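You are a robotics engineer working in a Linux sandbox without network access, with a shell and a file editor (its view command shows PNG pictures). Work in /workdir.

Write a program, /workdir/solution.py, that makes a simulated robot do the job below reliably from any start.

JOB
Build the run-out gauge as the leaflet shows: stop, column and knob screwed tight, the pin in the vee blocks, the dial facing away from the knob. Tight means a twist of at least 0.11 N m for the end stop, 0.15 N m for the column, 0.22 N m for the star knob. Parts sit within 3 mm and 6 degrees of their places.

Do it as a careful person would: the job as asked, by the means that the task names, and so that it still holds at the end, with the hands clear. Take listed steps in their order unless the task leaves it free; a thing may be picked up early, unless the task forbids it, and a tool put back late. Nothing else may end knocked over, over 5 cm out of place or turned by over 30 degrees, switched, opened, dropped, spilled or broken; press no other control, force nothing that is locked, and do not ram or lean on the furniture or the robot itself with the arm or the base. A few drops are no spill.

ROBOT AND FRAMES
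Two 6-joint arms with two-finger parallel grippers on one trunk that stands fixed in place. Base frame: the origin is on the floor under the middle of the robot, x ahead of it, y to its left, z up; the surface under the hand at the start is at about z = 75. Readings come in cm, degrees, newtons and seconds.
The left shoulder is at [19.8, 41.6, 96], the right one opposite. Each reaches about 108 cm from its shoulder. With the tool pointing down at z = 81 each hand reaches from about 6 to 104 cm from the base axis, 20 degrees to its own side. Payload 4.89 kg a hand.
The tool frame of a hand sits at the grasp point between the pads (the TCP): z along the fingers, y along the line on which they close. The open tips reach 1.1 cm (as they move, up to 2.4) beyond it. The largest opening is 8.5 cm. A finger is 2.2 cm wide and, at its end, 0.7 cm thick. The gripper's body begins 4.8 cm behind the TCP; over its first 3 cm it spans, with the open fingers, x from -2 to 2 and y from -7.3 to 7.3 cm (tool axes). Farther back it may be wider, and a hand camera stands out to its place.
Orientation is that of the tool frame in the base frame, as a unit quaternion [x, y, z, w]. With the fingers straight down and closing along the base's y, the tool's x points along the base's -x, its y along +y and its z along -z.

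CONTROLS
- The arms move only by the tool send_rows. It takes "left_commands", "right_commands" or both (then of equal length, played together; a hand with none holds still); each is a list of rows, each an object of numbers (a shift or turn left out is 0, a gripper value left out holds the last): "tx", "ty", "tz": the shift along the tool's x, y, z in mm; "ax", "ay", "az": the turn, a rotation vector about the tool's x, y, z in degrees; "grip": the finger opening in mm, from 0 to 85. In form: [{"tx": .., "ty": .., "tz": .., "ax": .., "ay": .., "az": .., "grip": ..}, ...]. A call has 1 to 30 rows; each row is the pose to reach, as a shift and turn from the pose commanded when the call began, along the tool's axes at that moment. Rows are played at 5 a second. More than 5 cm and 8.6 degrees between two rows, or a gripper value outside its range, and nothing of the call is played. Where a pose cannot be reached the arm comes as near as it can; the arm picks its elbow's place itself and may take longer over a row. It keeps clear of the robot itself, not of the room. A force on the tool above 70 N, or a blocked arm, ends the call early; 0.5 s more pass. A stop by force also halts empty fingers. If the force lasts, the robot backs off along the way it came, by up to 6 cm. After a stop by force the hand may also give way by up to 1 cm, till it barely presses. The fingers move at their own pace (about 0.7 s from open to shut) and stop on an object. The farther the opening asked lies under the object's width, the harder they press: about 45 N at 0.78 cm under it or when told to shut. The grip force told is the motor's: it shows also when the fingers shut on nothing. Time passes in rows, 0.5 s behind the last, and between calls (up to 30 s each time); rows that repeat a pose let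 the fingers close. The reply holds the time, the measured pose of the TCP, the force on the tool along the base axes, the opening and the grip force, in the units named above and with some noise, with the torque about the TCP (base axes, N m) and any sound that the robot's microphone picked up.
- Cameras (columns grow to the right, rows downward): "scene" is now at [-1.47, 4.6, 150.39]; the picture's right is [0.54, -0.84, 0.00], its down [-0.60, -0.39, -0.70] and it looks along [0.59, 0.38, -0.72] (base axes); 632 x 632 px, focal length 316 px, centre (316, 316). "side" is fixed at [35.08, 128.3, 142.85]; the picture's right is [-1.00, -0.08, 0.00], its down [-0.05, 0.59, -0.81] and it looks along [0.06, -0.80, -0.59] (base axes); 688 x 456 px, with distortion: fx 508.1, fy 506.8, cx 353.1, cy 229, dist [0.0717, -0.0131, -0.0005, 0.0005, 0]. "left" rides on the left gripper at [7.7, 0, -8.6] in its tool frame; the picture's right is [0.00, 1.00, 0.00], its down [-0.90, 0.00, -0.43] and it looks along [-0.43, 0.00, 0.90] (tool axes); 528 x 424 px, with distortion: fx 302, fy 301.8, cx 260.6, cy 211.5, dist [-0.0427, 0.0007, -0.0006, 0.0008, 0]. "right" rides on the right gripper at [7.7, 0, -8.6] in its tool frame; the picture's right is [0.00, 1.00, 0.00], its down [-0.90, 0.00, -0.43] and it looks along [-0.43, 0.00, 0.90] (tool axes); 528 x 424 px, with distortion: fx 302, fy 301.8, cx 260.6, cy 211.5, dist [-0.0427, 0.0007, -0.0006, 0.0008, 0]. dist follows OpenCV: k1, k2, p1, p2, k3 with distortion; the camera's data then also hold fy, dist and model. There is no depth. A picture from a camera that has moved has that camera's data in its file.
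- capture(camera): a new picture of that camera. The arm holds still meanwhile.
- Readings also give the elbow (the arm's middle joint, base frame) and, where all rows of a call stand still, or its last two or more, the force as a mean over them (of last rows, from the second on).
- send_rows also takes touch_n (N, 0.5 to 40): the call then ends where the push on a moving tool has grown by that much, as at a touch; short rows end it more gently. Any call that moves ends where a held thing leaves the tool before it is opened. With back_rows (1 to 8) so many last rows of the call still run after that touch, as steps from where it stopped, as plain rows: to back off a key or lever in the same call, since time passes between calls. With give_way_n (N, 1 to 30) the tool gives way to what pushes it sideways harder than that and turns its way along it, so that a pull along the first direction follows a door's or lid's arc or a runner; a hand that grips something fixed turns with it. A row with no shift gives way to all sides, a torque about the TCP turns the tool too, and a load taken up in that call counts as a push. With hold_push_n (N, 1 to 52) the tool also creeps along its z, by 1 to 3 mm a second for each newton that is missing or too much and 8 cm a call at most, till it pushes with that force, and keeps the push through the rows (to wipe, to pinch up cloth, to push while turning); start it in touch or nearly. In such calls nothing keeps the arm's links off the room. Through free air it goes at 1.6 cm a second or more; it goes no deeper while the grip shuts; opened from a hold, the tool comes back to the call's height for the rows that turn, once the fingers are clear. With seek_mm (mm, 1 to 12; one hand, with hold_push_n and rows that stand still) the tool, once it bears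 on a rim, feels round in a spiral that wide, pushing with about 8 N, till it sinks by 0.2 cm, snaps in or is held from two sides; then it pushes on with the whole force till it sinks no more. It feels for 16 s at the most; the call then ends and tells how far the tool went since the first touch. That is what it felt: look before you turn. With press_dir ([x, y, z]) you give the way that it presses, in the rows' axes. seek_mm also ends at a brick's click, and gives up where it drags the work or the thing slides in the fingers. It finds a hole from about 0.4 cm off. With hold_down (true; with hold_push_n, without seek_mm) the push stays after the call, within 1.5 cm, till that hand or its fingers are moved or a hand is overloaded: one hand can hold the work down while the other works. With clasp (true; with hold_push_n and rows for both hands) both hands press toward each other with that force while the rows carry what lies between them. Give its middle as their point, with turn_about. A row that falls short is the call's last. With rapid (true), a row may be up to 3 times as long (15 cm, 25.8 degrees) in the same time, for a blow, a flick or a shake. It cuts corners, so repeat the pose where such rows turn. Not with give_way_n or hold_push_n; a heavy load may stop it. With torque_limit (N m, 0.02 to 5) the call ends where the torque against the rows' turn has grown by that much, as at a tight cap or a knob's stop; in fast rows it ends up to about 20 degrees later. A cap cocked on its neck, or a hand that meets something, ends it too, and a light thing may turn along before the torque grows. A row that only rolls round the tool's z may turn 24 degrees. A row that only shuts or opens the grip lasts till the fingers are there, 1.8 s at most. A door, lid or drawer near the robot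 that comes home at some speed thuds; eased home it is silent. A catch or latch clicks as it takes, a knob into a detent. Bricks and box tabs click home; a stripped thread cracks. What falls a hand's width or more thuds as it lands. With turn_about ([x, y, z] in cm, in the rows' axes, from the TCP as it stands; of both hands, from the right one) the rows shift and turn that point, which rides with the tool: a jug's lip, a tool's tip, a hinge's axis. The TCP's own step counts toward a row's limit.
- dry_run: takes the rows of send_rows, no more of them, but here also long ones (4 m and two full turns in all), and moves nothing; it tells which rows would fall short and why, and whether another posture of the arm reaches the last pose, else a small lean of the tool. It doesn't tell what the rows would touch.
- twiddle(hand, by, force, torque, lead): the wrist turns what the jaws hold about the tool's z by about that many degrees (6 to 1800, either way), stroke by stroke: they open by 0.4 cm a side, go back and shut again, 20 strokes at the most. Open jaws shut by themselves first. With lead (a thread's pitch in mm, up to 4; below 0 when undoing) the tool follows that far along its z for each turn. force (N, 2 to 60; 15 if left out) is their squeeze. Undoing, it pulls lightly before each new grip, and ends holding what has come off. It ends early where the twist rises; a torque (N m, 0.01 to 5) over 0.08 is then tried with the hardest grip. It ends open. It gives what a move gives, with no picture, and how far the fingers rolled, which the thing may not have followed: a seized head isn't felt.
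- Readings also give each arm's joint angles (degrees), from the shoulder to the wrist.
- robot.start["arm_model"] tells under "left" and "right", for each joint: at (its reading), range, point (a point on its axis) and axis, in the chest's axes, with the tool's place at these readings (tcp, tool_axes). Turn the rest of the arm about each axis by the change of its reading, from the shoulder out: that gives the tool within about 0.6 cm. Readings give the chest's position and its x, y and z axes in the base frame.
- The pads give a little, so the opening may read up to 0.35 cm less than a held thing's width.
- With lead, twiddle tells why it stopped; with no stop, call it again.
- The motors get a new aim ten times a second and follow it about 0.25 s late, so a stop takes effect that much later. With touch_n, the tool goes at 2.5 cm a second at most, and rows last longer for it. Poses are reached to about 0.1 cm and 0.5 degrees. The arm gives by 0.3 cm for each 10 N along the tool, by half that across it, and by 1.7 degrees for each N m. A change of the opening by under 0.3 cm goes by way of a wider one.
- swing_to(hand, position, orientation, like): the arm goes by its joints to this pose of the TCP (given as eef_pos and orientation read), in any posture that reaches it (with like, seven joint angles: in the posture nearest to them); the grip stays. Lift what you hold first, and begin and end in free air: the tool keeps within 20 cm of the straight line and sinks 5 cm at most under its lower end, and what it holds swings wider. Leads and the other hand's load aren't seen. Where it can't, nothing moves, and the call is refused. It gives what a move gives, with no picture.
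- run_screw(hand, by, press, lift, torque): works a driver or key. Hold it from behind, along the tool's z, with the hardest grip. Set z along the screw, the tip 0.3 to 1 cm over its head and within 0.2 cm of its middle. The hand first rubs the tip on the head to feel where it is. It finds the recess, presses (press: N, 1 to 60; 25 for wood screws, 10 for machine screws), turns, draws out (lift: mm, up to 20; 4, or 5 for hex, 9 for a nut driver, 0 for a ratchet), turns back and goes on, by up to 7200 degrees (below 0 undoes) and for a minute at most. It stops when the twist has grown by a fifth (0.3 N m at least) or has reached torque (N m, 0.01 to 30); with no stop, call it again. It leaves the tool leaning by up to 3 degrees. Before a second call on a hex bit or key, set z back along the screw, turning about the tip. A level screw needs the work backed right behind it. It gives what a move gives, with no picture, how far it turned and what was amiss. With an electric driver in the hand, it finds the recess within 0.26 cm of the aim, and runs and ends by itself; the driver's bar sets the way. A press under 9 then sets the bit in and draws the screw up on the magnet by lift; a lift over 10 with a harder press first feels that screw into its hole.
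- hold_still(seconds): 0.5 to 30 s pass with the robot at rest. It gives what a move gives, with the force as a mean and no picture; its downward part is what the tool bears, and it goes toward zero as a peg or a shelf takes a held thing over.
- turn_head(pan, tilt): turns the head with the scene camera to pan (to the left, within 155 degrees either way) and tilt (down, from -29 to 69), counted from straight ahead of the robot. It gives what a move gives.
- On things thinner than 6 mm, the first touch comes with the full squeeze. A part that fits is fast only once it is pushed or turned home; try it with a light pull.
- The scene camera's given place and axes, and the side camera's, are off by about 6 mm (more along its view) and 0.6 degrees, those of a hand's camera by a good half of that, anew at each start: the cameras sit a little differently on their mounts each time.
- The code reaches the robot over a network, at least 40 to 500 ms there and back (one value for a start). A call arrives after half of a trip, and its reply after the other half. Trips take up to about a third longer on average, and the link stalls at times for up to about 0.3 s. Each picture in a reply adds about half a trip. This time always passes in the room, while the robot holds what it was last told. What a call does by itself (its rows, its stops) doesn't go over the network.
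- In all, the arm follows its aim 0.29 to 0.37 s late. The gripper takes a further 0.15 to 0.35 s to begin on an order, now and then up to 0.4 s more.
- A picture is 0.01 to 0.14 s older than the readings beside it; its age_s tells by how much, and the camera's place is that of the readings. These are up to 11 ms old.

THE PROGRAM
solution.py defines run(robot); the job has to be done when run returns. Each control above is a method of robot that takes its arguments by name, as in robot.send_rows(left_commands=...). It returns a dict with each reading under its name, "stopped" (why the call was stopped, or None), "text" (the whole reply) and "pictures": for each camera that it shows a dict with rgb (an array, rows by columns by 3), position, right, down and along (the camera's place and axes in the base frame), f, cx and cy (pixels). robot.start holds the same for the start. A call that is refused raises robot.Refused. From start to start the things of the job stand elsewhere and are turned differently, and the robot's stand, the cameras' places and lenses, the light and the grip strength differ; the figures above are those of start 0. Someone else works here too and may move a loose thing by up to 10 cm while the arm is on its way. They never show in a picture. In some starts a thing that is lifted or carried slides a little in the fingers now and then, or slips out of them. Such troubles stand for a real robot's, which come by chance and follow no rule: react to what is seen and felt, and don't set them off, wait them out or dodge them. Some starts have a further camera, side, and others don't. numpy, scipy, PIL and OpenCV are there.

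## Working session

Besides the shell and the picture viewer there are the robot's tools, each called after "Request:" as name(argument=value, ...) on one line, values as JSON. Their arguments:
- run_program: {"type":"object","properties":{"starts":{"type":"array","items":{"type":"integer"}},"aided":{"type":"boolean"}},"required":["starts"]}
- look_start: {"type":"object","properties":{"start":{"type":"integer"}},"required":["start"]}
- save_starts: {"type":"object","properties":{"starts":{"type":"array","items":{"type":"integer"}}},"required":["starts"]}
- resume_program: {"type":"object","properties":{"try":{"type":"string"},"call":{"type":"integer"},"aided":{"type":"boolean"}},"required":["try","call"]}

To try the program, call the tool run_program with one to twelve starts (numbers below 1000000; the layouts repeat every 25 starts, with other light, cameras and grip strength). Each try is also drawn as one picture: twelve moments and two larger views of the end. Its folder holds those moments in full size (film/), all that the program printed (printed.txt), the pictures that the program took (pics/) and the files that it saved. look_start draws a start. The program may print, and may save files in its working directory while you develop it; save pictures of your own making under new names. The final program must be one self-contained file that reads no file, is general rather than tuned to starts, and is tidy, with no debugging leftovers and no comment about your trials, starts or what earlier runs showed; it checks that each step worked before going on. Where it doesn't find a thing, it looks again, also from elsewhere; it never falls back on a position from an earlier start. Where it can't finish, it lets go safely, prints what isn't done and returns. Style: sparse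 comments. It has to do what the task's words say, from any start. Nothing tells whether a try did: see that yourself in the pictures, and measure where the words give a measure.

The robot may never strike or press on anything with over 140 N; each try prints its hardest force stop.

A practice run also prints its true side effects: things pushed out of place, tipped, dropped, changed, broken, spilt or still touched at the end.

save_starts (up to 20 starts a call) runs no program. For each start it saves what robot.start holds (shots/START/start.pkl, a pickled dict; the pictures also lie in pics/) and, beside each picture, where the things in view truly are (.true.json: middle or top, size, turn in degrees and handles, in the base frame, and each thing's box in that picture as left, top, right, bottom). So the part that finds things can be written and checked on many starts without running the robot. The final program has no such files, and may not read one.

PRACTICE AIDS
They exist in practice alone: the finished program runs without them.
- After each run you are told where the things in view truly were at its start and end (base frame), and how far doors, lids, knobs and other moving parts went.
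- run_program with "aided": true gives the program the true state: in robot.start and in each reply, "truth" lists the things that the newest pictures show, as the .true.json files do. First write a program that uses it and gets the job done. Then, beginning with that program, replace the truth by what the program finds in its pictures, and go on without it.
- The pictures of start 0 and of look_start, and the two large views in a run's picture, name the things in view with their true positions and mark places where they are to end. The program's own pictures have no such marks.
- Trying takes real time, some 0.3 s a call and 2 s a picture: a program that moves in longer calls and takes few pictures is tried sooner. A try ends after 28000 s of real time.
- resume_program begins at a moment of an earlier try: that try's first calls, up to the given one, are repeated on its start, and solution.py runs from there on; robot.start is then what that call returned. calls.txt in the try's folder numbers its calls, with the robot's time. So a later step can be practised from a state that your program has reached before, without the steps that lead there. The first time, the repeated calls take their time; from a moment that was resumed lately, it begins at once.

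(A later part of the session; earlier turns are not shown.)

```bash
cd /workdir && cat src/p4*.py src/p5*.py src/p6*.py
```

```text
# ---------------------------------------------------------------- one arm

class Rig:
    """The robot and its latest readings."""

    def __init__(self, robot):
        self.robot, self.now = robot, robot.start

    def call(self, control, **arguments):
        try:
            reply = getattr(self.robot, control)(**arguments)
        except self.robot.Refused as refusal:
            raise Trouble(f'{control} was refused: {refusal}')
        if 'left_eef_pos' in reply:
            self.now = reply
        return reply

    def picture(self, camera):
        self.call('hold_still', seconds=.5)
        return self.call('capture', camera=camera)['pictures'][camera]


class Hand:
    def __init__(self, rig, side):
        self.rig, self.side, self.root = rig, side, root_of(side)
        self.mount = np.eye(4)
        self.calibrated = self.parked = False
        self.part = self.grip = self.grasp = None

    def reading(self, name):
        return np.array(self.rig.now[f'{self.side}_{name}'])

    @property
    def pose(self):
        return frame(self.reading('eef_pos'), Rotation.from_quat(self.reading('orientation')).as_matrix())

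    @property
    def gap(self):
        return float(self.reading('finger_gap'))

    def holds(self, grip):
        return -.4 < self.gap - grip.width < .3

    def send(self, rows, **options):
        self.parked = False
        return self.rig.call('send_rows', **{f'{self.side}_commands': rows}, **options)['stopped']

    def follow(self, poses, opening=None, **options):
        """Plays the poses as rows and tells why the arm stopped early, if it did."""
        start, rows = self.pose, []
        for k, T in enumerate(poses):
            step = inv(start) @ T
            row = dict(zip(('tx', 'ty', 'tz', 'ax', 'ay', 'az'), np.r_[step[:3, 3] * 10, rotvec(step[:3, :3])].tolist()))
            rows.append(row if opening is None else dict(row, grip=float(opening * 10)))
            if len(rows) == 30 or turn_between(start, T) > 165 or k == len(poses) - 1:
                stopped = self.send(rows, **options)
                if stopped:
                    return stopped
                start, rows = T, []
        return None

    def line(self, goal, step=1.5, **options):
        return self.follow(straight(self.pose, goal, step), **options)

    def settle(self, goal, tolerance=.04):
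        for _ in range(5):
            error = self.pose[:3, 3] - goal[:3, 3]
            if norm(error * [1, 1, .6]) < tolerance and turn_between(self.pose, goal) < .4:
                break
            stopped = self.follow(straight(self.pose, goal, .8) + [goal])
            if stopped:
                raise Trouble(stopped)

    def set_opening(self, opening):
        self.send([{'grip': float(np.clip(opening, 0, OPEN) * 10)}] * 2)

    def look(self):
        picture = self.rig.picture(self.side)
        q, limbs = joints(self.side, self.pose), []
        if q is not None:
            links = np.r_[[self.root - 18 * Z, self.root], posture(self.side, q)[1][:4]]
            limbs = np.vstack([np.linspace(a, b, 9) for a, b in zip(links, links[1:])])
        if self.part:
            self.part.pose = self.pose @ self.grasp
        return View(picture, self.pose, self.gap, self.mount, limbs)


# ---------------------------------------------------------------- moving about the table and looking at it

PARKED = frame((-4, -88, TABLE + 39), pointing_down(-100))
BACK_WALL = np.mgrid[-60:61:4, 17:18, 0:60:4].reshape(3, -1).T
WORK_AREA = np.mgrid[-46:32:1.5, -48:0:1.5, 0:1].reshape(3, -1).T
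HEADROOM = 10.3


class Bench:
    def __init__(self, robot):
        self.rig = Rig(robot)
        self.hands = [Hand(self.rig, side) for side in SIDES]
        self.base = Thing('base', BASE, 'green')
        self.holder = Thing('parts holder', HOLDER, 'wood')
        self.leaflet = Thing('leaflet', LEAFLET, 'print', least=.05)
        self.parts = kit()

    def part(self, name):
        return next(part for part in self.parts if part.name == name)

    def known(self, *without):
        things = [self.base, self.holder, self.leaflet] + self.parts
        return [t for t in things if t.pose is not None and t not in without]

    def loose(self):
        held = [hand.part for hand in self.hands]
        return [part for part in self.parts if not part.fitted and part not in held]

    def cloud(self, *without):
        wall = np.zeros((0, 3)) if self.leaflet.pose is None else apply(self.leaflet.pose, BACK_WALL)
        return np.vstack([wall] + [apply(t.pose, t.shape.cloud) for t in self.known(*without)])

    def seat_of(self, part):
        """The part's place, following the hole that takes it."""
        seat = self.base.pose @ part.seat
        if part.mate and part.mate[0].fitted:
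            mate, hole = part.mate
            seat = shifted(seat, (apply(mate.pose, hole) - apply(self.base.pose @ mate.seat, hole)) * [1, 1, 0])
        return seat

    def hands_for(self, point):
        """The hands, the one better placed to work at this point first."""
        return sorted(self.hands, key=lambda hand: abs(level_gap(point, hand.root) - 52) + 12 * hand.parked)

    def way(self, hand, goal, opening=None):
        cloud, gap = self.cloud(hand.part), max(hand.gap, opening or 0)
        load = (hand.part.shape, hand.grasp) if hand.part else None
        return route(hand.side, hand.pose, goal, lambda T: clearance(hand.side, T, gap, cloud, load))

    def drive(self, hand, way, opening=None):
        step, turn = (2.4, 6) if hand.part else (4.5, 8)
        stopped = hand.follow([T for stretch in way for T in paced(stretch, step, turn) + [stretch[-1]]], opening)
        if stopped or distance(hand.pose, way[-1][-1]) > 1.5:
            raise Trouble(stopped or 'the arm fell short')

    def travel(self, hand, goal, opening=None):
        """Takes a hand to a pose, with the other one parked; false where no way leads there."""
        way = self.way(hand, goal, opening)
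        if way is None:
            return False
        for other in self.hands:
            if other is not hand:
                self.park(other)
        self.drive(hand, way, opening)
        return True

    def go(self, hand, goal, opening=None):
        if not self.travel(hand, goal, opening):
            raise Trouble(f'no way is clear for the {hand.side} arm')

    def park(self, hand):
        if not hand.parked:
            way = self.way(hand, MIRROR[hand.side] @ PARKED @ MIRROR[hand.side])
            if way is None:
                raise Trouble(f'the {hand.side} arm cannot be parked')
            self.drive(hand, way)
            hand.parked = True

    def park_both(self):
        for hand in self.hands:
            self.park(hand)

    def viewpoints(self, hand, target, dist, yaw=None, elevation=65, lean=0, of=None):
        """Tool poses that show the target, the nearest to the wished-for one first."""
        yaw = heading(target - hand.root) if yaw is None else yaw
        cloud = self.cloud(hand.part)
        screens = [(t.shape, inv(t.pose)) for t in self.known(hand.part, of) if t.shape.radius > 8]
        options = product(range(-180, 180, 15), range(25, 90, 10), (1, 1.25, 1.6))
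        for turn, dip, farther in sorted(options, key=lambda o: abs(o[0]) / 30 + abs(o[1] - elevation) / 12 + 4 * o[2]):
            R = pointing_down(yaw + turn, 90 - LENS_PITCH - dip + lean)
            eye = target - pointing_down(yaw + turn, 90 - dip)[:, 2] * dist * farther
            T = frame(eye - R @ LENS, R)
            if (in_range(joints(hand.side, T)) and gripper(hand.gap if hand.part else OPEN).lowest(T) > TABLE + HEADROOM
                    and not any(shape.hides(apply(to, [target + .3 * Z]), apply(to, eye))[0] for shape, to in screens)
                    and clearance(hand.side, T, OPEN, cloud, hand.part and (hand.part.shape, hand.grasp)) > 2.2):
                yield T

    def look_at(self, hand, target, dist, **wishes):
        for _, T in zip(range(6), self.viewpoints(hand, target, dist, **wishes)):
            if self.travel(hand, T, None if hand.part else OPEN):
                return self.look(hand)
        return None

    def look(self, hand):
        view = hand.look()
        view.balance(apply(self.leaflet.pose, WORK_AREA), self.known())
        return view

    def sights(self, views, *without):
        return [(view, view.depths(self.known(*without, *self.loose()))) for view in views]


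# ---------------------------------------------------------------- finding things

SURVEY = (-30, -39), (0, -41), (28, -39), (28, -16), (0, -20), (-32, -16)
ROUND_THE_BASE = ((0, 0, 65, 38), (-4, 0, 65, 20), (3, -80, 65, 20), (-4, -150, 65, 20), (0, -50, 45, 20),
                  (-2, 0, 80, 20), (0, 50, 45, 20), (3, 90, 65, 20), (-4, 140, 65, 20), (0, 90, 65, 32))


def best_of(found):
    return max(found, key=lambda f: f[0], default=(0, None))


class Finder(Bench):
    def __init__(self, robot):
        super().__init__(robot)
        self.edges, self.patch = [], None

    def survey(self):
        """Finds the leaflet, the base, the holder and as many parts as a first round of views shows."""
        for hand in self.hands:
            hand.line(raised(hand.pose, PARKED[2, 3] - hand.pose[2, 3]), 4)
            self.park(hand)
        self.find_leaflet()
        L = self.leaflet.pose
        hand = self.hands_for(apply(L, [0, -30, 0]))[0]
        views = [self.look_at(hand, apply(L, [x, y, 0]), 38, yaw=heading(L[:3, 1]) - x / 2 * (y > -30), lean=8)
                 for x, y in SURVEY]
        views = [view for view in views if view]
        self.recognise(self.leaflet, views, 8)
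        self.find_edges(views)
        if not self.hunt(self.base, views):
            raise Trouble('the base was not found')
        all_views = self.calibrate(hand, views)
        self.recognise(self.leaflet, views, 2)
        self.find_holder(all_views)
        self.find_parts(all_views)
        for part in self.parts:
            if part.pose is None:
                self.hunt(part, views)
        self.patch = Delaunay([thing.pose[:2, 3] for thing in self.known()])

    def find_leaflet(self):
        pan, tilt = self.rig.now['head pan, tilt']
        for turn in (0, 25, -25, 50, -50):
            if turn:
                self.rig.call('turn_head', pan=pan + turn, tilt=tilt)
            sights, rest = self.sights([View(self.rig.picture('scene'))]), self.leaflet.rests[0]
            spots = promising(sights, LEAFLET, 'print', rest, disc((62, 15), 70, 1.2))
            poses = [T for _, T in search(sights, LEAFLET, 'print', self.leaflet.headings(rest), spots, 1.2)]
            poses += [refine(sights, LEAFLET, T, (6, 4, 3, 2), (3, 3, 10, 1.5)) for T in poses]
            score, pose = best_of((rate(sights, LEAFLET, 'print', T)[0], T) for T in poses)
            if score > LIKELY:
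                self.leaflet.pose = raised(pose, TABLE - pose[2, 3])
                return
        raise Trouble('the leaflet was not found')

    def find_edges(self, views):
        L, sights = self.leaflet.pose, self.sights(views)
        edges = [table_edge(sights, apply(L, middle), L[:3, :3] @ outward, np.arange(0, 32, .3))
                 for middle, outward in (((0, -38, 0), -Y), ((24, -17, 0), X))]
        self.edges = [edge for edge in edges if edge]

    def calibrate(self, hand, earlier=()):
        """Finds how a hand's camera sits on its mount, and the base's exact pose, from views round the base."""
        B = self.base.pose
        views = [self.look_at(hand, apply(B, [0, y, DECK]), dist, yaw=heading(B[:3, 3] - hand.root) + turn,
                              elevation=elevation, of=self.base) for y, turn, elevation, dist in ROUND_THE_BASE]
        views = [view for view in (*earlier, *views) if view]
        sights = self.sights(views, self.base)

        def scene(x):
            for view in views:
                view.remount(hand.mount @ nudge(x[4:]))
            return [(view, depths, BASE, B @ slide(*x[:4])) for view, depths in sights]

        x = fit(scene, [1, 1, 3, 1, .4, .4, .4, .5, .5, .5], (12, 8, 6, 4, 3, 2, 2))
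        if len(views) < 3 or rate(sights, BASE, 'green', scene(x)[0][3])[0] < LIKELY:
            raise Trouble(f'the {hand.side} camera could not be checked against the base')
        hand.mount, hand.calibrated = hand.mount @ nudge(x[4:]), True
        self.move_base(B @ slide(*x[:4]))
        return views

    def move_base(self, pose):
        for part in self.parts:
            if part.fitted:
                part.pose = pose @ inv(self.base.pose) @ part.pose
        self.base.pose = pose

    def find_holder(self, views=()):
        """The rod stands in the holder and the washer lies on its rib, which tells its ends apart."""
        views = self.hunt(self.holder, views)
        if not views:
            raise Trouble('the parts holder was not found')
        parts = [part for part in self.loose() if part.home is not None]

        def evidence(H):
            self.holder.pose = H
            sights = self.sights(views)
            poses = [sharpen(sights, part.shape, part.tint, H @ part.home, .4, 0) for part in parts]
            return np.array([rate(sights, part.shape, part.tint, T)[0] for part, T in zip(parts, poses)])

        ends = self.holder.pose, refine(self.sights(views, self.holder), HOLDER, self.holder.pose @ spin(180))
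        for part, score in zip(parts, evidence(max(ends, key=lambda H: evidence(H).sum()))):
            if score > SEEN or (part.pose is None and part.last_seen is None):
                part.pose, part.last_seen = self.holder.pose @ part.home, None

    def find_parts(self, views):
        """Each spot goes to the kind of part that explains it best."""
        spots, sights, found = self.table_spots(.5), self.sights(views), []
        spots = spots[spots[:, 2] < TABLE + 1]
        for part in {part.name: part for part in self.parts if part.pose is None}.values():
            near = promising(sights, part.shape, part.tint, part.rests[0], spots)
            found += [(*f, part.name) for f in search(sights, part.shape, part.tint, part.headings(part.rests[0]), near, .5)]
        for score, pose, name in sorted(found, key=lambda f: -f[0] * (.55 if f[2] == 'setting pin' else 1)):
            part = next((part for part in self.parts if part.name == name and part.pose is None), None)
            if part and score > LIKELY and not self.clashes(part, pose):
                part.pose = pose

    def clashes(self, thing, pose, *without):
        """The things that would be in the way of one at this pose."""
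        def overlap(other):
            T = inv(raised(pose, .3)) @ other.pose
            return -min(thing.shape.gap_to(apply(T, other.shape.cloud)), other.shape.gap_to(apply(inv(T), thing.shape.cloud)))

        return [other for other in self.known(thing, *without) if overlap(other) > .2]

    def table_spots(self, step, margin=1.5):
        """Grid points on the table, lifted onto the base, the holder or the leaflet's foot where those lie."""
        spots = apply(self.leaflet.pose, np.mgrid[-58:60:step, -60:14:step, 0:1].reshape(3, -1).T)
        for normal, offset in self.edges:
            spots = spots[spots @ normal < offset - margin]
        for thing, size, height in ((self.leaflet, (21, 9.5), .3), (self.base, (7.5, 8.5), DECK), (self.holder, (8.5, 2.8), 4.6)):
            if thing.pose is not None:
                spots[(abs(apply(inv(thing.pose), spots)[:, :2]) < size).all(1), 2] += height
        return spots

    def sweep(self, thing, views, spots, step, rests):
        """Likely poses, as (score, pose), for a thing that rests on one of the spots."""
        sights, found = self.sights(views, thing), []
        for rest in rests:
            near = promising(sights, thing.shape, thing.tint, rest, spots)
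            found += search(sights, thing.shape, thing.tint, thing.headings(rest), near, step, keep=4)
        return [f for f in found if not self.clashes(thing, f[1], *self.loose())]

    def nearby(self, thing, views, radius):
        """The best score and pose, in any heading, close to where a thing is thought to be."""
        step, rests = max(.25, radius / 12), thing.headings(raised(thing.pose, -TABLE))
        rests = rests[-1:] + rests[:2] if thing is self.leaflet else rests
        spots, sights = disc(apply(thing.pose, thing.shape.centre), radius, step), self.sights(views, thing)
        barred = {t for t in self.known() if t is self.base or t.name == thing.name} - set(self.clashes(thing, thing.pose))
        pose = refine(sights, thing.shape, thing.pose)
        found = [(rate(sights, thing.shape, thing.tint, pose)[0], pose)] + search(sights, thing.shape, thing.tint, rests, spots, step, 4)
        pose = best_of((score * (1 + exposure(sights, thing.shape, T)), T) for score, T in found
                       if barred.isdisjoint(self.clashes(thing, T)))[1]
        return (0 if pose is None else rate(sights, thing.shape, thing.tint, pose, least_seen=.15)[0]), pose

    def recognise(self, thing, views, radius=1.2):
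        """Corrects a thing's pose; false if it is not there."""
        score, pose = self.nearby(thing, views, radius)
        if score < SURE and thing in self.parts:
            farther = self.nearby(thing, views, radius + thing.shape.radius)
            score, pose = farther if farther[0] > max(score + .1, 1.5 * LIKELY) else (score, pose)
        if score < thing.least:
            return False
        thing.pose = self.endways(thing, pose, views, thing.pose[:3, 2])
        return True

    def confirm(self, part, views, least=SEEN):
        """The exact pose of a part that is thought to be on its seat, or None if it is not there."""
        sights, centre = self.sights(views, part), apply(part.pose, part.shape.centre)
        poses = [about(centre, spin(a)) @ part.pose for a in (range(-30, 31, 6) if part.period in (60, 360) else [0])]
        pose = max(poses, key=lambda T: rate(sights, part.shape, part.tint, T, slack=.15)[0])
        pose = refine(sights, part.shape, pose, sigma=(.1, .1, 5))
        if rate(sights, part.shape, part.tint, pose, least_seen=.15)[0] < (LIKELY if part.shape is DIAL else least):
            return None
        return self.endways(part, pose, views, pose[:3, 2]) if part.shape is DIAL else pose

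    def endways(self, thing, pose, views, direction):
        """The pose of a lying cylinder, pointing this way unless its notch shows at the other end."""
        if thing.notch is None or abs(pose[2, 2]) > .5:
            return pose
        reverse = about(apply(pose, thing.shape.centre), spin(180)) @ pose
        kept, other = sorted((pose, reverse), key=lambda T: -T[:3, 2] @ direction)
        radius = thing.shape.corners[:, 0].max()
        marks = np.array([[view.roughness(T, radius, thing.notch.height) for T in (kept, other)] for view in views])
        here, there = marks[np.isfinite(marks).all(1)].sum(0)
        return other if there > 1.5 * here + thing.notch.faint else kept

    def hunt(self, thing, views=()):
        """Looks for a thing in these views and in new ones. Returns the closer views that confirmed it, if any."""
        rests = thing.rests[:1] if thing.last_seen is None else thing.rests
        origin = apply(self.leaflet.pose, [0, -22, 0]) if thing.last_seen is None else thing.last_seen
        if thing.last_seen is not None and (closer := self.inspect(thing, origin, rests)):
            return closer
        step = 1 if thing.shape.radius > 8 else .5
        spots = self.table_spots(step)
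        for view in chain(views, self.roam(origin, views)):
            for _ in range(3):
                score, pose = best_of(self.sweep(thing, [view], spots, step, rests))
                if score < SEEN:
                    break
                centre = apply(pose, thing.shape.centre)
                if closer := self.inspect(thing, centre, rests):
                    return closer
                spots = spots[level_gap(spots, centre) > 3]
        return None

    def recover(self, part):
        """Looks for a part that is not where it was thought to be."""
        if part.home is not None and (part.last_seen is None or level_gap(part.last_seen, self.holder.pose[:3, 3]) < 10):
            self.holder.last_seen = self.holder.pose[:3, 3]
            self.find_holder()
            if part.last_seen is None:
                return True
        return bool(self.hunt(part))

    def inspect(self, thing, point, rests):
        """Looks at a point from two sides; if the thing is thereabouts, notes its pose and returns the views."""
        large = thing.shape.radius > 8
        step = 1 if large else .35
        spots, at_seat = self.table_spots(step), not large and level_gap(point, self.seat_of(thing)[:3, 3]) < 4
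        point = spots[level_gap(spots, point).argmin()] + Z
        if at_seat:
            point[2] = (point[2] + apply(self.seat_of(thing), thing.shape.centre)[2]) / 2
        views = [self.look_anyhow(point, 30 if large else 22, turn, lean=3, of=thing) for turn in (40, -40)]
        views = [view for view in views if view]
        found = self.sweep(thing, views, spots[level_gap(spots, point) < 11.5], step, rests)
        if at_seat:
            found.append(self.over_seat(thing, views))
        for score, pose in sorted(found, key=lambda f: -f[0]):
            if score < max(LIKELY, .8 * thing.least):
                break
            rivals = [part for part in self.clashes(thing, pose) if part in self.loose()]
            if not any(part.name == thing.name or self.nearby(part, views, 1)[0] > score for part in rivals):
                for part in rivals:
                    part.pose, part.last_seen = None, part.pose[:3, 3]
                thing.pose, thing.last_seen = self.endways(thing, pose, views, pose[:3, 2]), None
                return views
        return None

    def over_seat(self, part, views):
        """The best score and pose for a part that is in its place or caught above it."""
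        sights, lifts = self.sights(views, part), np.outer(np.arange(0, part.entry + .1, .1), Z)
        found = []
        for T in [self.seat_of(part) @ S for S in part.turns[:24 if part.period else 1]]:
            scores = rate(sights, part.shape, part.tint, T, lifts, .12)
            found.append((scores.max(), shifted(T, lifts[scores.argmax()])))
        pose = refine(sights, part.shape, best_of(found)[1], sigma=(.1, .1, 5))
        return .8 * rate(sights, part.shape, part.tint, pose)[0], pose

    def roam(self, origin, views):
        """New views of the table, outward from a point, and then again from other sides."""
        spots = self.table_spots(2, 4)
        for turn in (0, 70, -70):
            unseen = ~np.any([np.zeros(len(spots), bool)] + [self.covers(v, spots) for v in views if not turn], axis=0)
            for _ in range(14):
                if not unseen.any():
                    break
                crowd = cKDTree(spots[unseen]).query_ball_point(spots[unseen], 8, return_length=True)
                target = spots[unseen][(level_gap(spots[unseen], origin) - crowd / 8).argmin()]
                unseen &= level_gap(spots, target) > 4
                view = self.look_anyhow(target, 30, turn, lean=6)
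                if view:
                    unseen &= ~self.covers(view, spots)
                    yield view

    def covers(self, view, spots):
        """Which spots a view shows large enough, with room round them."""
        depths = view.depths(self.known())
        shown = [view.shows(spots + .8 * Z + 1.5 * way, depths) for way in (X, Y, -X, -Y)]
        return np.all(shown, axis=0) & (norm(spots - view.eye, axis=1) < 50)

    def look_anyhow(self, target, dist, turn, **wishes):
        for hand in self.hands_for(target):
            view = self.look_at(hand, target, dist, yaw=heading(target - hand.root) + turn, **wishes)
            if view:
                return view
        return None
```

```bash
cd /workdir && sed -n 1,280p src/p7*.py
```

```text
# ---------------------------------------------------------------- choosing grasps

Plan = namedtuple('Plan', 'hand grip pick target')
SLACKEN, STAND_OFF = 1.0, 7.0


def grasps(part, grips):
    """Each way to take a part where it lies, as (cost, grip, tool pose)."""
    for grip in grips:
        point = apply(part.pose, grip.point)
        depth = min(grip.depth, point[2] - min(part.shape.lowest(part.pose), point[2] - .4) - .12)
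        for axis, tilt in product(grip.axes @ part.pose[:3, :3].T, (0, -15, 15, -30, 30, -45, 45, -60, 60)):
            if abs(axis[2]) < .2:
                z = rot(axis, tilt) @ unit(axis * axis[2] - Z)
                x = np.cross(axis, z)
                # A leaning finger goes in corner first.
                inset = depth / (abs(x[2]) + abs(z[2]))
                aside = np.sign(x[2]) * (1.1 - inset) * (tilt != 0)
                T = frame(point + aside * x + (inset - tip_reach(grip.width)) * z, np.c_[x, axis, z])
                yield grip.cost + 1.5 * (tilt != 0) + 1.5 * (x[2] < -.1), grip, T


def pinches(part):
    """Grips across any stretch of a part as it lies, good enough to drag it."""
    for turn in range(0, 180, 15):
        to_part = inv(part.pose) @ spin(turn)
        cloud = apply(inv(to_part), part.shape.cloud)
        low, high = cloud[:, 0].min() + .6, cloud[:, 0].max() - .6
        for x in np.linspace(low, high, int(abs(high - low) / 3) + 2):
            stretch = cloud[abs(cloud[:, 0] - x) < 1.1]
            _, y, z = (stretch.min(0) + stretch.max(0)) / 2
            if np.ptp(stretch[:, 1]) < 7:
                yield Grip(apply(to_part, [x, y, z]), np.outer([1, -1], to_part[:3, 1]), np.ptp(stretch[:, 1]), .6)


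def stand_off(part, tool):
    """Where the hand looks from, with its fingertips over the part's top."""
    top = apply(part.pose, part.shape.corners)[:, 2].max()
    return raised(backed(tool, STAND_OFF), max(0, top + 4.5 - backed(tool, STAND_OFF)[2, 3]))


def crowding(room):
    return np.inf if room < .05 else 3 * max(0, 1 - room) ** 2


class Planner(Finder):
    def seats(self, part):
        seat = self.seat_of(part)
        return [(turn_between(S, np.eye(4)) / 90 if part.shape is DIAL else 0, seat @ S) for S in part.turns]

    def free_table(self):
        spots = self.table_spots(2.5, 8)
        return spots[spots[:, 2] == TABLE]

    def stopovers(self, part, rests):
        """Free places on the table, within easy reach of the hand that works on the base, as (cost, pose)."""
        spots = self.free_table()
        spots = spots[self.patch.find_simplex(spots[:, :2]) >= 0]
        builder = min(self.hands, key=lambda hand: abs(level_gap(self.base.pose[:3, 3], hand.root) - 55))
        room = cKDTree(self.cloud(part)[:, :2]).query(spots[:, :2])[0] - part.shape.radius
        costs = (4 * ramp(room, 7, 2) + ramp(abs(level_gap(spots, builder.root) - 58), 12, 42) * 12
                 + level_gap(spots, part.pose[:3, 3]) / 25 + np.where(room < 1.5, np.inf, 0))
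        chosen = []
        for k in costs.argsort():
            if len(chosen) < 6 and np.isfinite(costs[k]) and all(level_gap(spots[k], spots[j]) > 6 for j in chosen):
                chosen.append(k)
        rolls = [rest @ spin(a) for rest in rests for a in range(0, 360 if abs(rest[2, 2]) < .5 else 1, part.period or 15)]
        up, options = part.seat[2, :3], []
        for k, T in product(chosen, [spin(a) @ rest for rest in rolls for a in range(0, 360, 30)]):
            # A lying part is stood up most easily with its top pointing a little past the shoulder.
            askew = abs(angle_between(unit((builder.root - spots[k]) * [1, 1, 0]), T[:3, :3] @ up) - 55)
            tried = any(level_gap(P[:3, 3], spots[k]) < 9 and (P[:3, :3] @ up) @ (T[:3, :3] @ up) > .8 for P in part.dead_ends)
            options.append((costs[k] + askew / 12 + 8 * tried, shifted(T, spots[k] - apply(T, part.shape.centre) * [1, 1, 0])))
        return options

    def plan(self, part, grips, targets, entry):
        """The handiest way to take a part to one of the (cost, pose) targets, or None."""
        others, own = self.cloud(part), apply(part.pose, part.shape.cloud)
        everything = np.r_[others, own]
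        options = []
        for hand, (cost, grip, pick) in product(self.hands, list(grasps(part, grips))):
            cost += strain(hand.side, pick) + 2 * hand.parked + 2 * (not hand.calibrated)
            if np.isfinite(cost):
                options.append((cost + turn_between(hand.pose, pick) / 100, hand, grip, pick))
        best, plan = np.inf, None
        for cost, hand, grip, pick in sorted(options, key=lambda o: o[0]):
            if cost > best:
                break
            opening, start = grip.opening, stand_off(part, pick)
            cost += crowding(min(clearance(hand.side, T, opening, others) for T in straight(start, pick, 2.5) + [start]))
            if cost >= best or gripper(opening).gap_to(apply(inv(pick), own)) < .1:
                continue
            grasp = inv(pick) @ part.pose
            extra, target = self.placing(hand, pick, grip, grasp, targets, entry, others, best - cost)
            if cost + extra < best and (distance(hand.pose, start) < 2 or self.way(hand, start, opening)):
                best, plan = cost + extra, Plan(hand, grip, pick, target)
        return plan

    def placing(self, hand, pick, grip, grasp, targets, entry, cloud, budget=np.inf):
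        """The cost and pose of the best target for a part held this way."""
        roll, options = joints(hand.side, pick)[5], []
        # A part that lies upside down is let go on its side from a little higher up, or the fingers would not fit.
        play = .7 if (pick @ grasp)[2, 2] < -.9 and not entry else .3
        tools = np.reshape([target for _, target in targets], (-1, 4, 4)) @ inv(grasp)
        lowest = (tools[:, 2, :3] @ gripper(grip.width + SLACKEN).corners.T + tools[:, 2, 3:]).min(1, initial=np.inf)
        for k in np.flatnonzero((tools[:, 2, 2] < -.45) & (abs(tools[:, 2, 1]) < (.6 if entry else .1)) & (lowest + play > TABLE)):
            (cost, target), tool = targets[k], tools[k]
            if np.isfinite(cost := cost + strain(hand.side, tool)):
                options.append((cost + abs(joints(hand.side, tool)[5] - roll) / 200, target, tool))
        best = np.inf, None
        for cost, target, tool in sorted(options, key=lambda o: o[0]):
            if cost > min(best[0], budget):
                break
            poses = raised(tool, play), raised(tool, entry + 2.5), backed(tool, STAND_OFF / 2), backed(tool, STAND_OFF)
            cost += crowding(min(clearance(hand.side, T, grip.width + SLACKEN, cloud) for T in poses))
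            if cost < best[0]:
                best = cost, target
        return best

    def choose(self, part):
        """A plan, and whether it ends at the seat; if not, it ends where the part is easier to take."""
        plan = self.plan(part, part.grips, self.seats(part), part.entry)
        if plan:
            return plan, True
        part.dead_ends.append(part.pose)
        grips = [part.foot] if part.foot and part.pose[2, 2] < -.9 else []
        for rest in part.rests[:2]:
            plan = self.plan(part, grips + part.grips, self.stopovers(part, [rest]), 0)
            if plan:
                return plan, False
        raise OutOfReach('it cannot be reached')

    def plan_stroke(self, part, grips, strokes):
        """The handiest plan for moving a part without lifting it. strokes(pick) lists (cost, motions) for a grasp."""
        others, own, options = self.cloud(part), apply(part.pose, part.shape.cloud), []
        for hand, (cost, grip, pick) in product(self.hands, list(grasps(part, grips))):
            if np.isinf(strain(hand.side, pick)) or gripper(grip.opening).gap_to(apply(inv(pick), own)) < .1:
                continue
            room = min(clearance(hand.side, T, grip.opening, others) for T in (stand_off(part, pick), backed(pick, 2.5), pick))
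            cost += 2 * hand.parked + turn_between(hand.pose, pick) / 100 + crowding(room)
            for extra, moves in strokes(pick) if np.isfinite(cost) else ():
                poses = [move @ pick for move in moves]
                extra += max(strain(hand.side, T) for T in poses)
                if np.isfinite(extra) and (abs(np.diff([joints(hand.side, T)[5] for T in poses])) < 90).all():
                    options.append((cost + extra, Plan(hand, grip, pick, moves[-1] @ part.pose), moves))
        best, chosen = np.inf, None
        for cost, (hand, grip, pick, target), moves in sorted(options, key=lambda o: o[0]):
            if cost > best:
                break
            poses, start = [move @ pick for move in moves] + [stand_off(part, moves[-1] @ pick)], stand_off(part, pick)
            cost += crowding(min(clearance(hand.side, T, grip.opening, others) for T in poses))
            if cost < best and (distance(hand.pose, start) < 2 or self.way(hand, start, grip.opening)):
                best, chosen = cost, (Plan(hand, grip, pick, target), moves)
        if chosen is None:
            raise Trouble('there is no room to work on it')
        return chosen

    def plan_drag(self, part):
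        """A plan to pinch a part and drag it toward where it is easier to take."""
        centre = apply(part.pose, part.shape.centre)
        cloud, table, pulls = self.cloud(part), self.free_table(), []
        goal = min(self.stopovers(part, part.rests[:1]), key=lambda s: s[0], default=(0, self.base.pose))[1][:3, 3]
        for way in circle(1, 0, n=12):
            moves = [frame(k * way) for k in range(0, 9, 2)]
            rooms = [part.shape.gap_to(apply(inv(move @ part.pose), cloud)) for move in moves]
            if min(rooms) > min(rooms[0], .6) - .2 and level_gap(table, centre + 8 * way).min() < 3:
                pulls.append((level_gap(centre + 8 * way, goal) / 2 - rooms[-1], moves))
        return self.plan_stroke(part, pinches(part), lambda pick: pulls)


# ---------------------------------------------------------------- building

class Fitter(Planner):
    def build(self):
        self.survey()
        for _ in range(len(self.parts) + 8):
            part = next((part for part in self.parts if not part.fitted), None)
            # The arm closes the way to all that lies under it.
            if (part is None or part.shape is ARM) and not self.review():
                continue
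            if part is None:
                return
            self.fit_part(part)

    def review(self):
        """Looks at the gauge from all sides. A part that is not as it should be counts as not fitted."""
        centre = apply(self.base.pose, [0, -1, 6])
        hand = next(hand for hand in self.hands_for(centre) if hand.calibrated)
        views = [self.look_at(hand, centre, 24, yaw=heading(centre - hand.root) + turn, elevation=45, lean=8, of=self.base)
                 for turn in (-90, -30, 30, 90)]
        views = [view for view in views if view]
        self.move_base(refine(self.sights(views, self.base), BASE, self.base.pose))
        faulty = []
        for part in self.parts:
            if part.fitted and exposure(self.sights(views, part), part.shape, part.pose) > .4:
                pose = self.confirm(part, views, SEEN / 2)
                if pose is None:
                    part.last_seen = part.pose[:3, 3]
                elif part.shape in (ARM, DIAL):
                    part.pose = pose
                if pose is None or (part.shape is DIAL and self.dial_error(part)[2] > 1.3):
                    faulty.append(part)
        for part in faulty:
            print(f'The {part.name} needs another go.')
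            part.fitted = False
        return not faulty

    def fit_part(self, part):
        for _ in range(10):
            try:
                if (part.pose is None or part.last_seen is not None) and not self.recover(part):
                    break
                if not self.on_seat(part):
                    self.bring(part)
                if self.on_seat(part):
                    self.finish(part)
                    part.fitted = True
                    print(f'The {part.name} is in place.')
                    return
            except Trouble as trouble:
                print(f'With the {part.name}: {trouble}.')
                self.let_go()
                if part.pose is not None and not self.on_seat(part):
                    part.last_seen = part.pose[:3, 3]
        raise Trouble(f'the {part.name} could not be ' + ('fitted' if part.pose is not None and part.last_seen is None else 'found'))

    def on_seat(self, part):
        """Whether a part is in its place, but for being screwed down or turned."""
        seat, centre = self.seat_of(part), part.shape.centre
        offset = apply(part.pose, centre) - apply(seat, centre)
        tolerance = 16 if part.shape in (PIN, DIAL) else 10 if len(part.turns) > 2 else 4
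        return (norm(offset[:2]) < (.9 if part.mate else .3) and abs(offset[2]) < .3 + (part.thread.start if part.thread else 0)
                and min(turn_between(part.pose, seat @ S) for S in part.turns) < tolerance)

    def bring(self, part):
        try:
            plan, to_seat = self.pick(part)
        except OutOfReach:
            return self.ease_out(part)
        hand = plan.hand
        if not to_seat:
            return self.set_down(hand, plan.target)
        self.insert(hand, inv(self.seat_of(part)) @ plan.target)
        part.pose = self.settled(part, hand.pose @ hand.grasp)
        if not (part.thread and self.on_axis(hand, part)):
            self.release(hand, part.pose)

    def settled(self, part, pose):
        """How a part that has gone into its place at this pose comes to rest."""
        seat = self.seat_of(part)
        rest = min((seat @ S for S in part.turns), key=lambda T: turn_between(T, pose))
        return raised(rest, part.thread.start if part.thread else 0)

    def approach(self, part, choose):
        """Brings a hand over a part and looks at it, till the plan holds for what is seen."""
        seen = False
        for _ in range(6):
            plan, *rest = choose(part)
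            hand, start = plan.hand, stand_off(part, plan.pick)
            if not hand.calibrated:
                self.calibrate(hand)
            if seen and distance(hand.pose, start) < 1.5 and turn_between(hand.pose, start) < 20:
                hand.follow(straight(hand.pose, start, 1.5), plan.grip.opening)
                return plan, *rest
            self.go(hand, start, plan.grip.opening)
            views = [self.look(hand)]
            if self.on_seat(part):
                pose = self.confirm(part, views)
                seen, part.pose = pose is not None, part.pose if pose is None else pose
            else:
                seen = self.recognise(part, views)
            if not seen:
                part.last_seen = part.pose[:3, 3]
                raise Trouble('it is no longer where it was')
        raise Trouble('no grasp could be settled on')

    def reach(self, part, plan):
        hand = plan.hand
```

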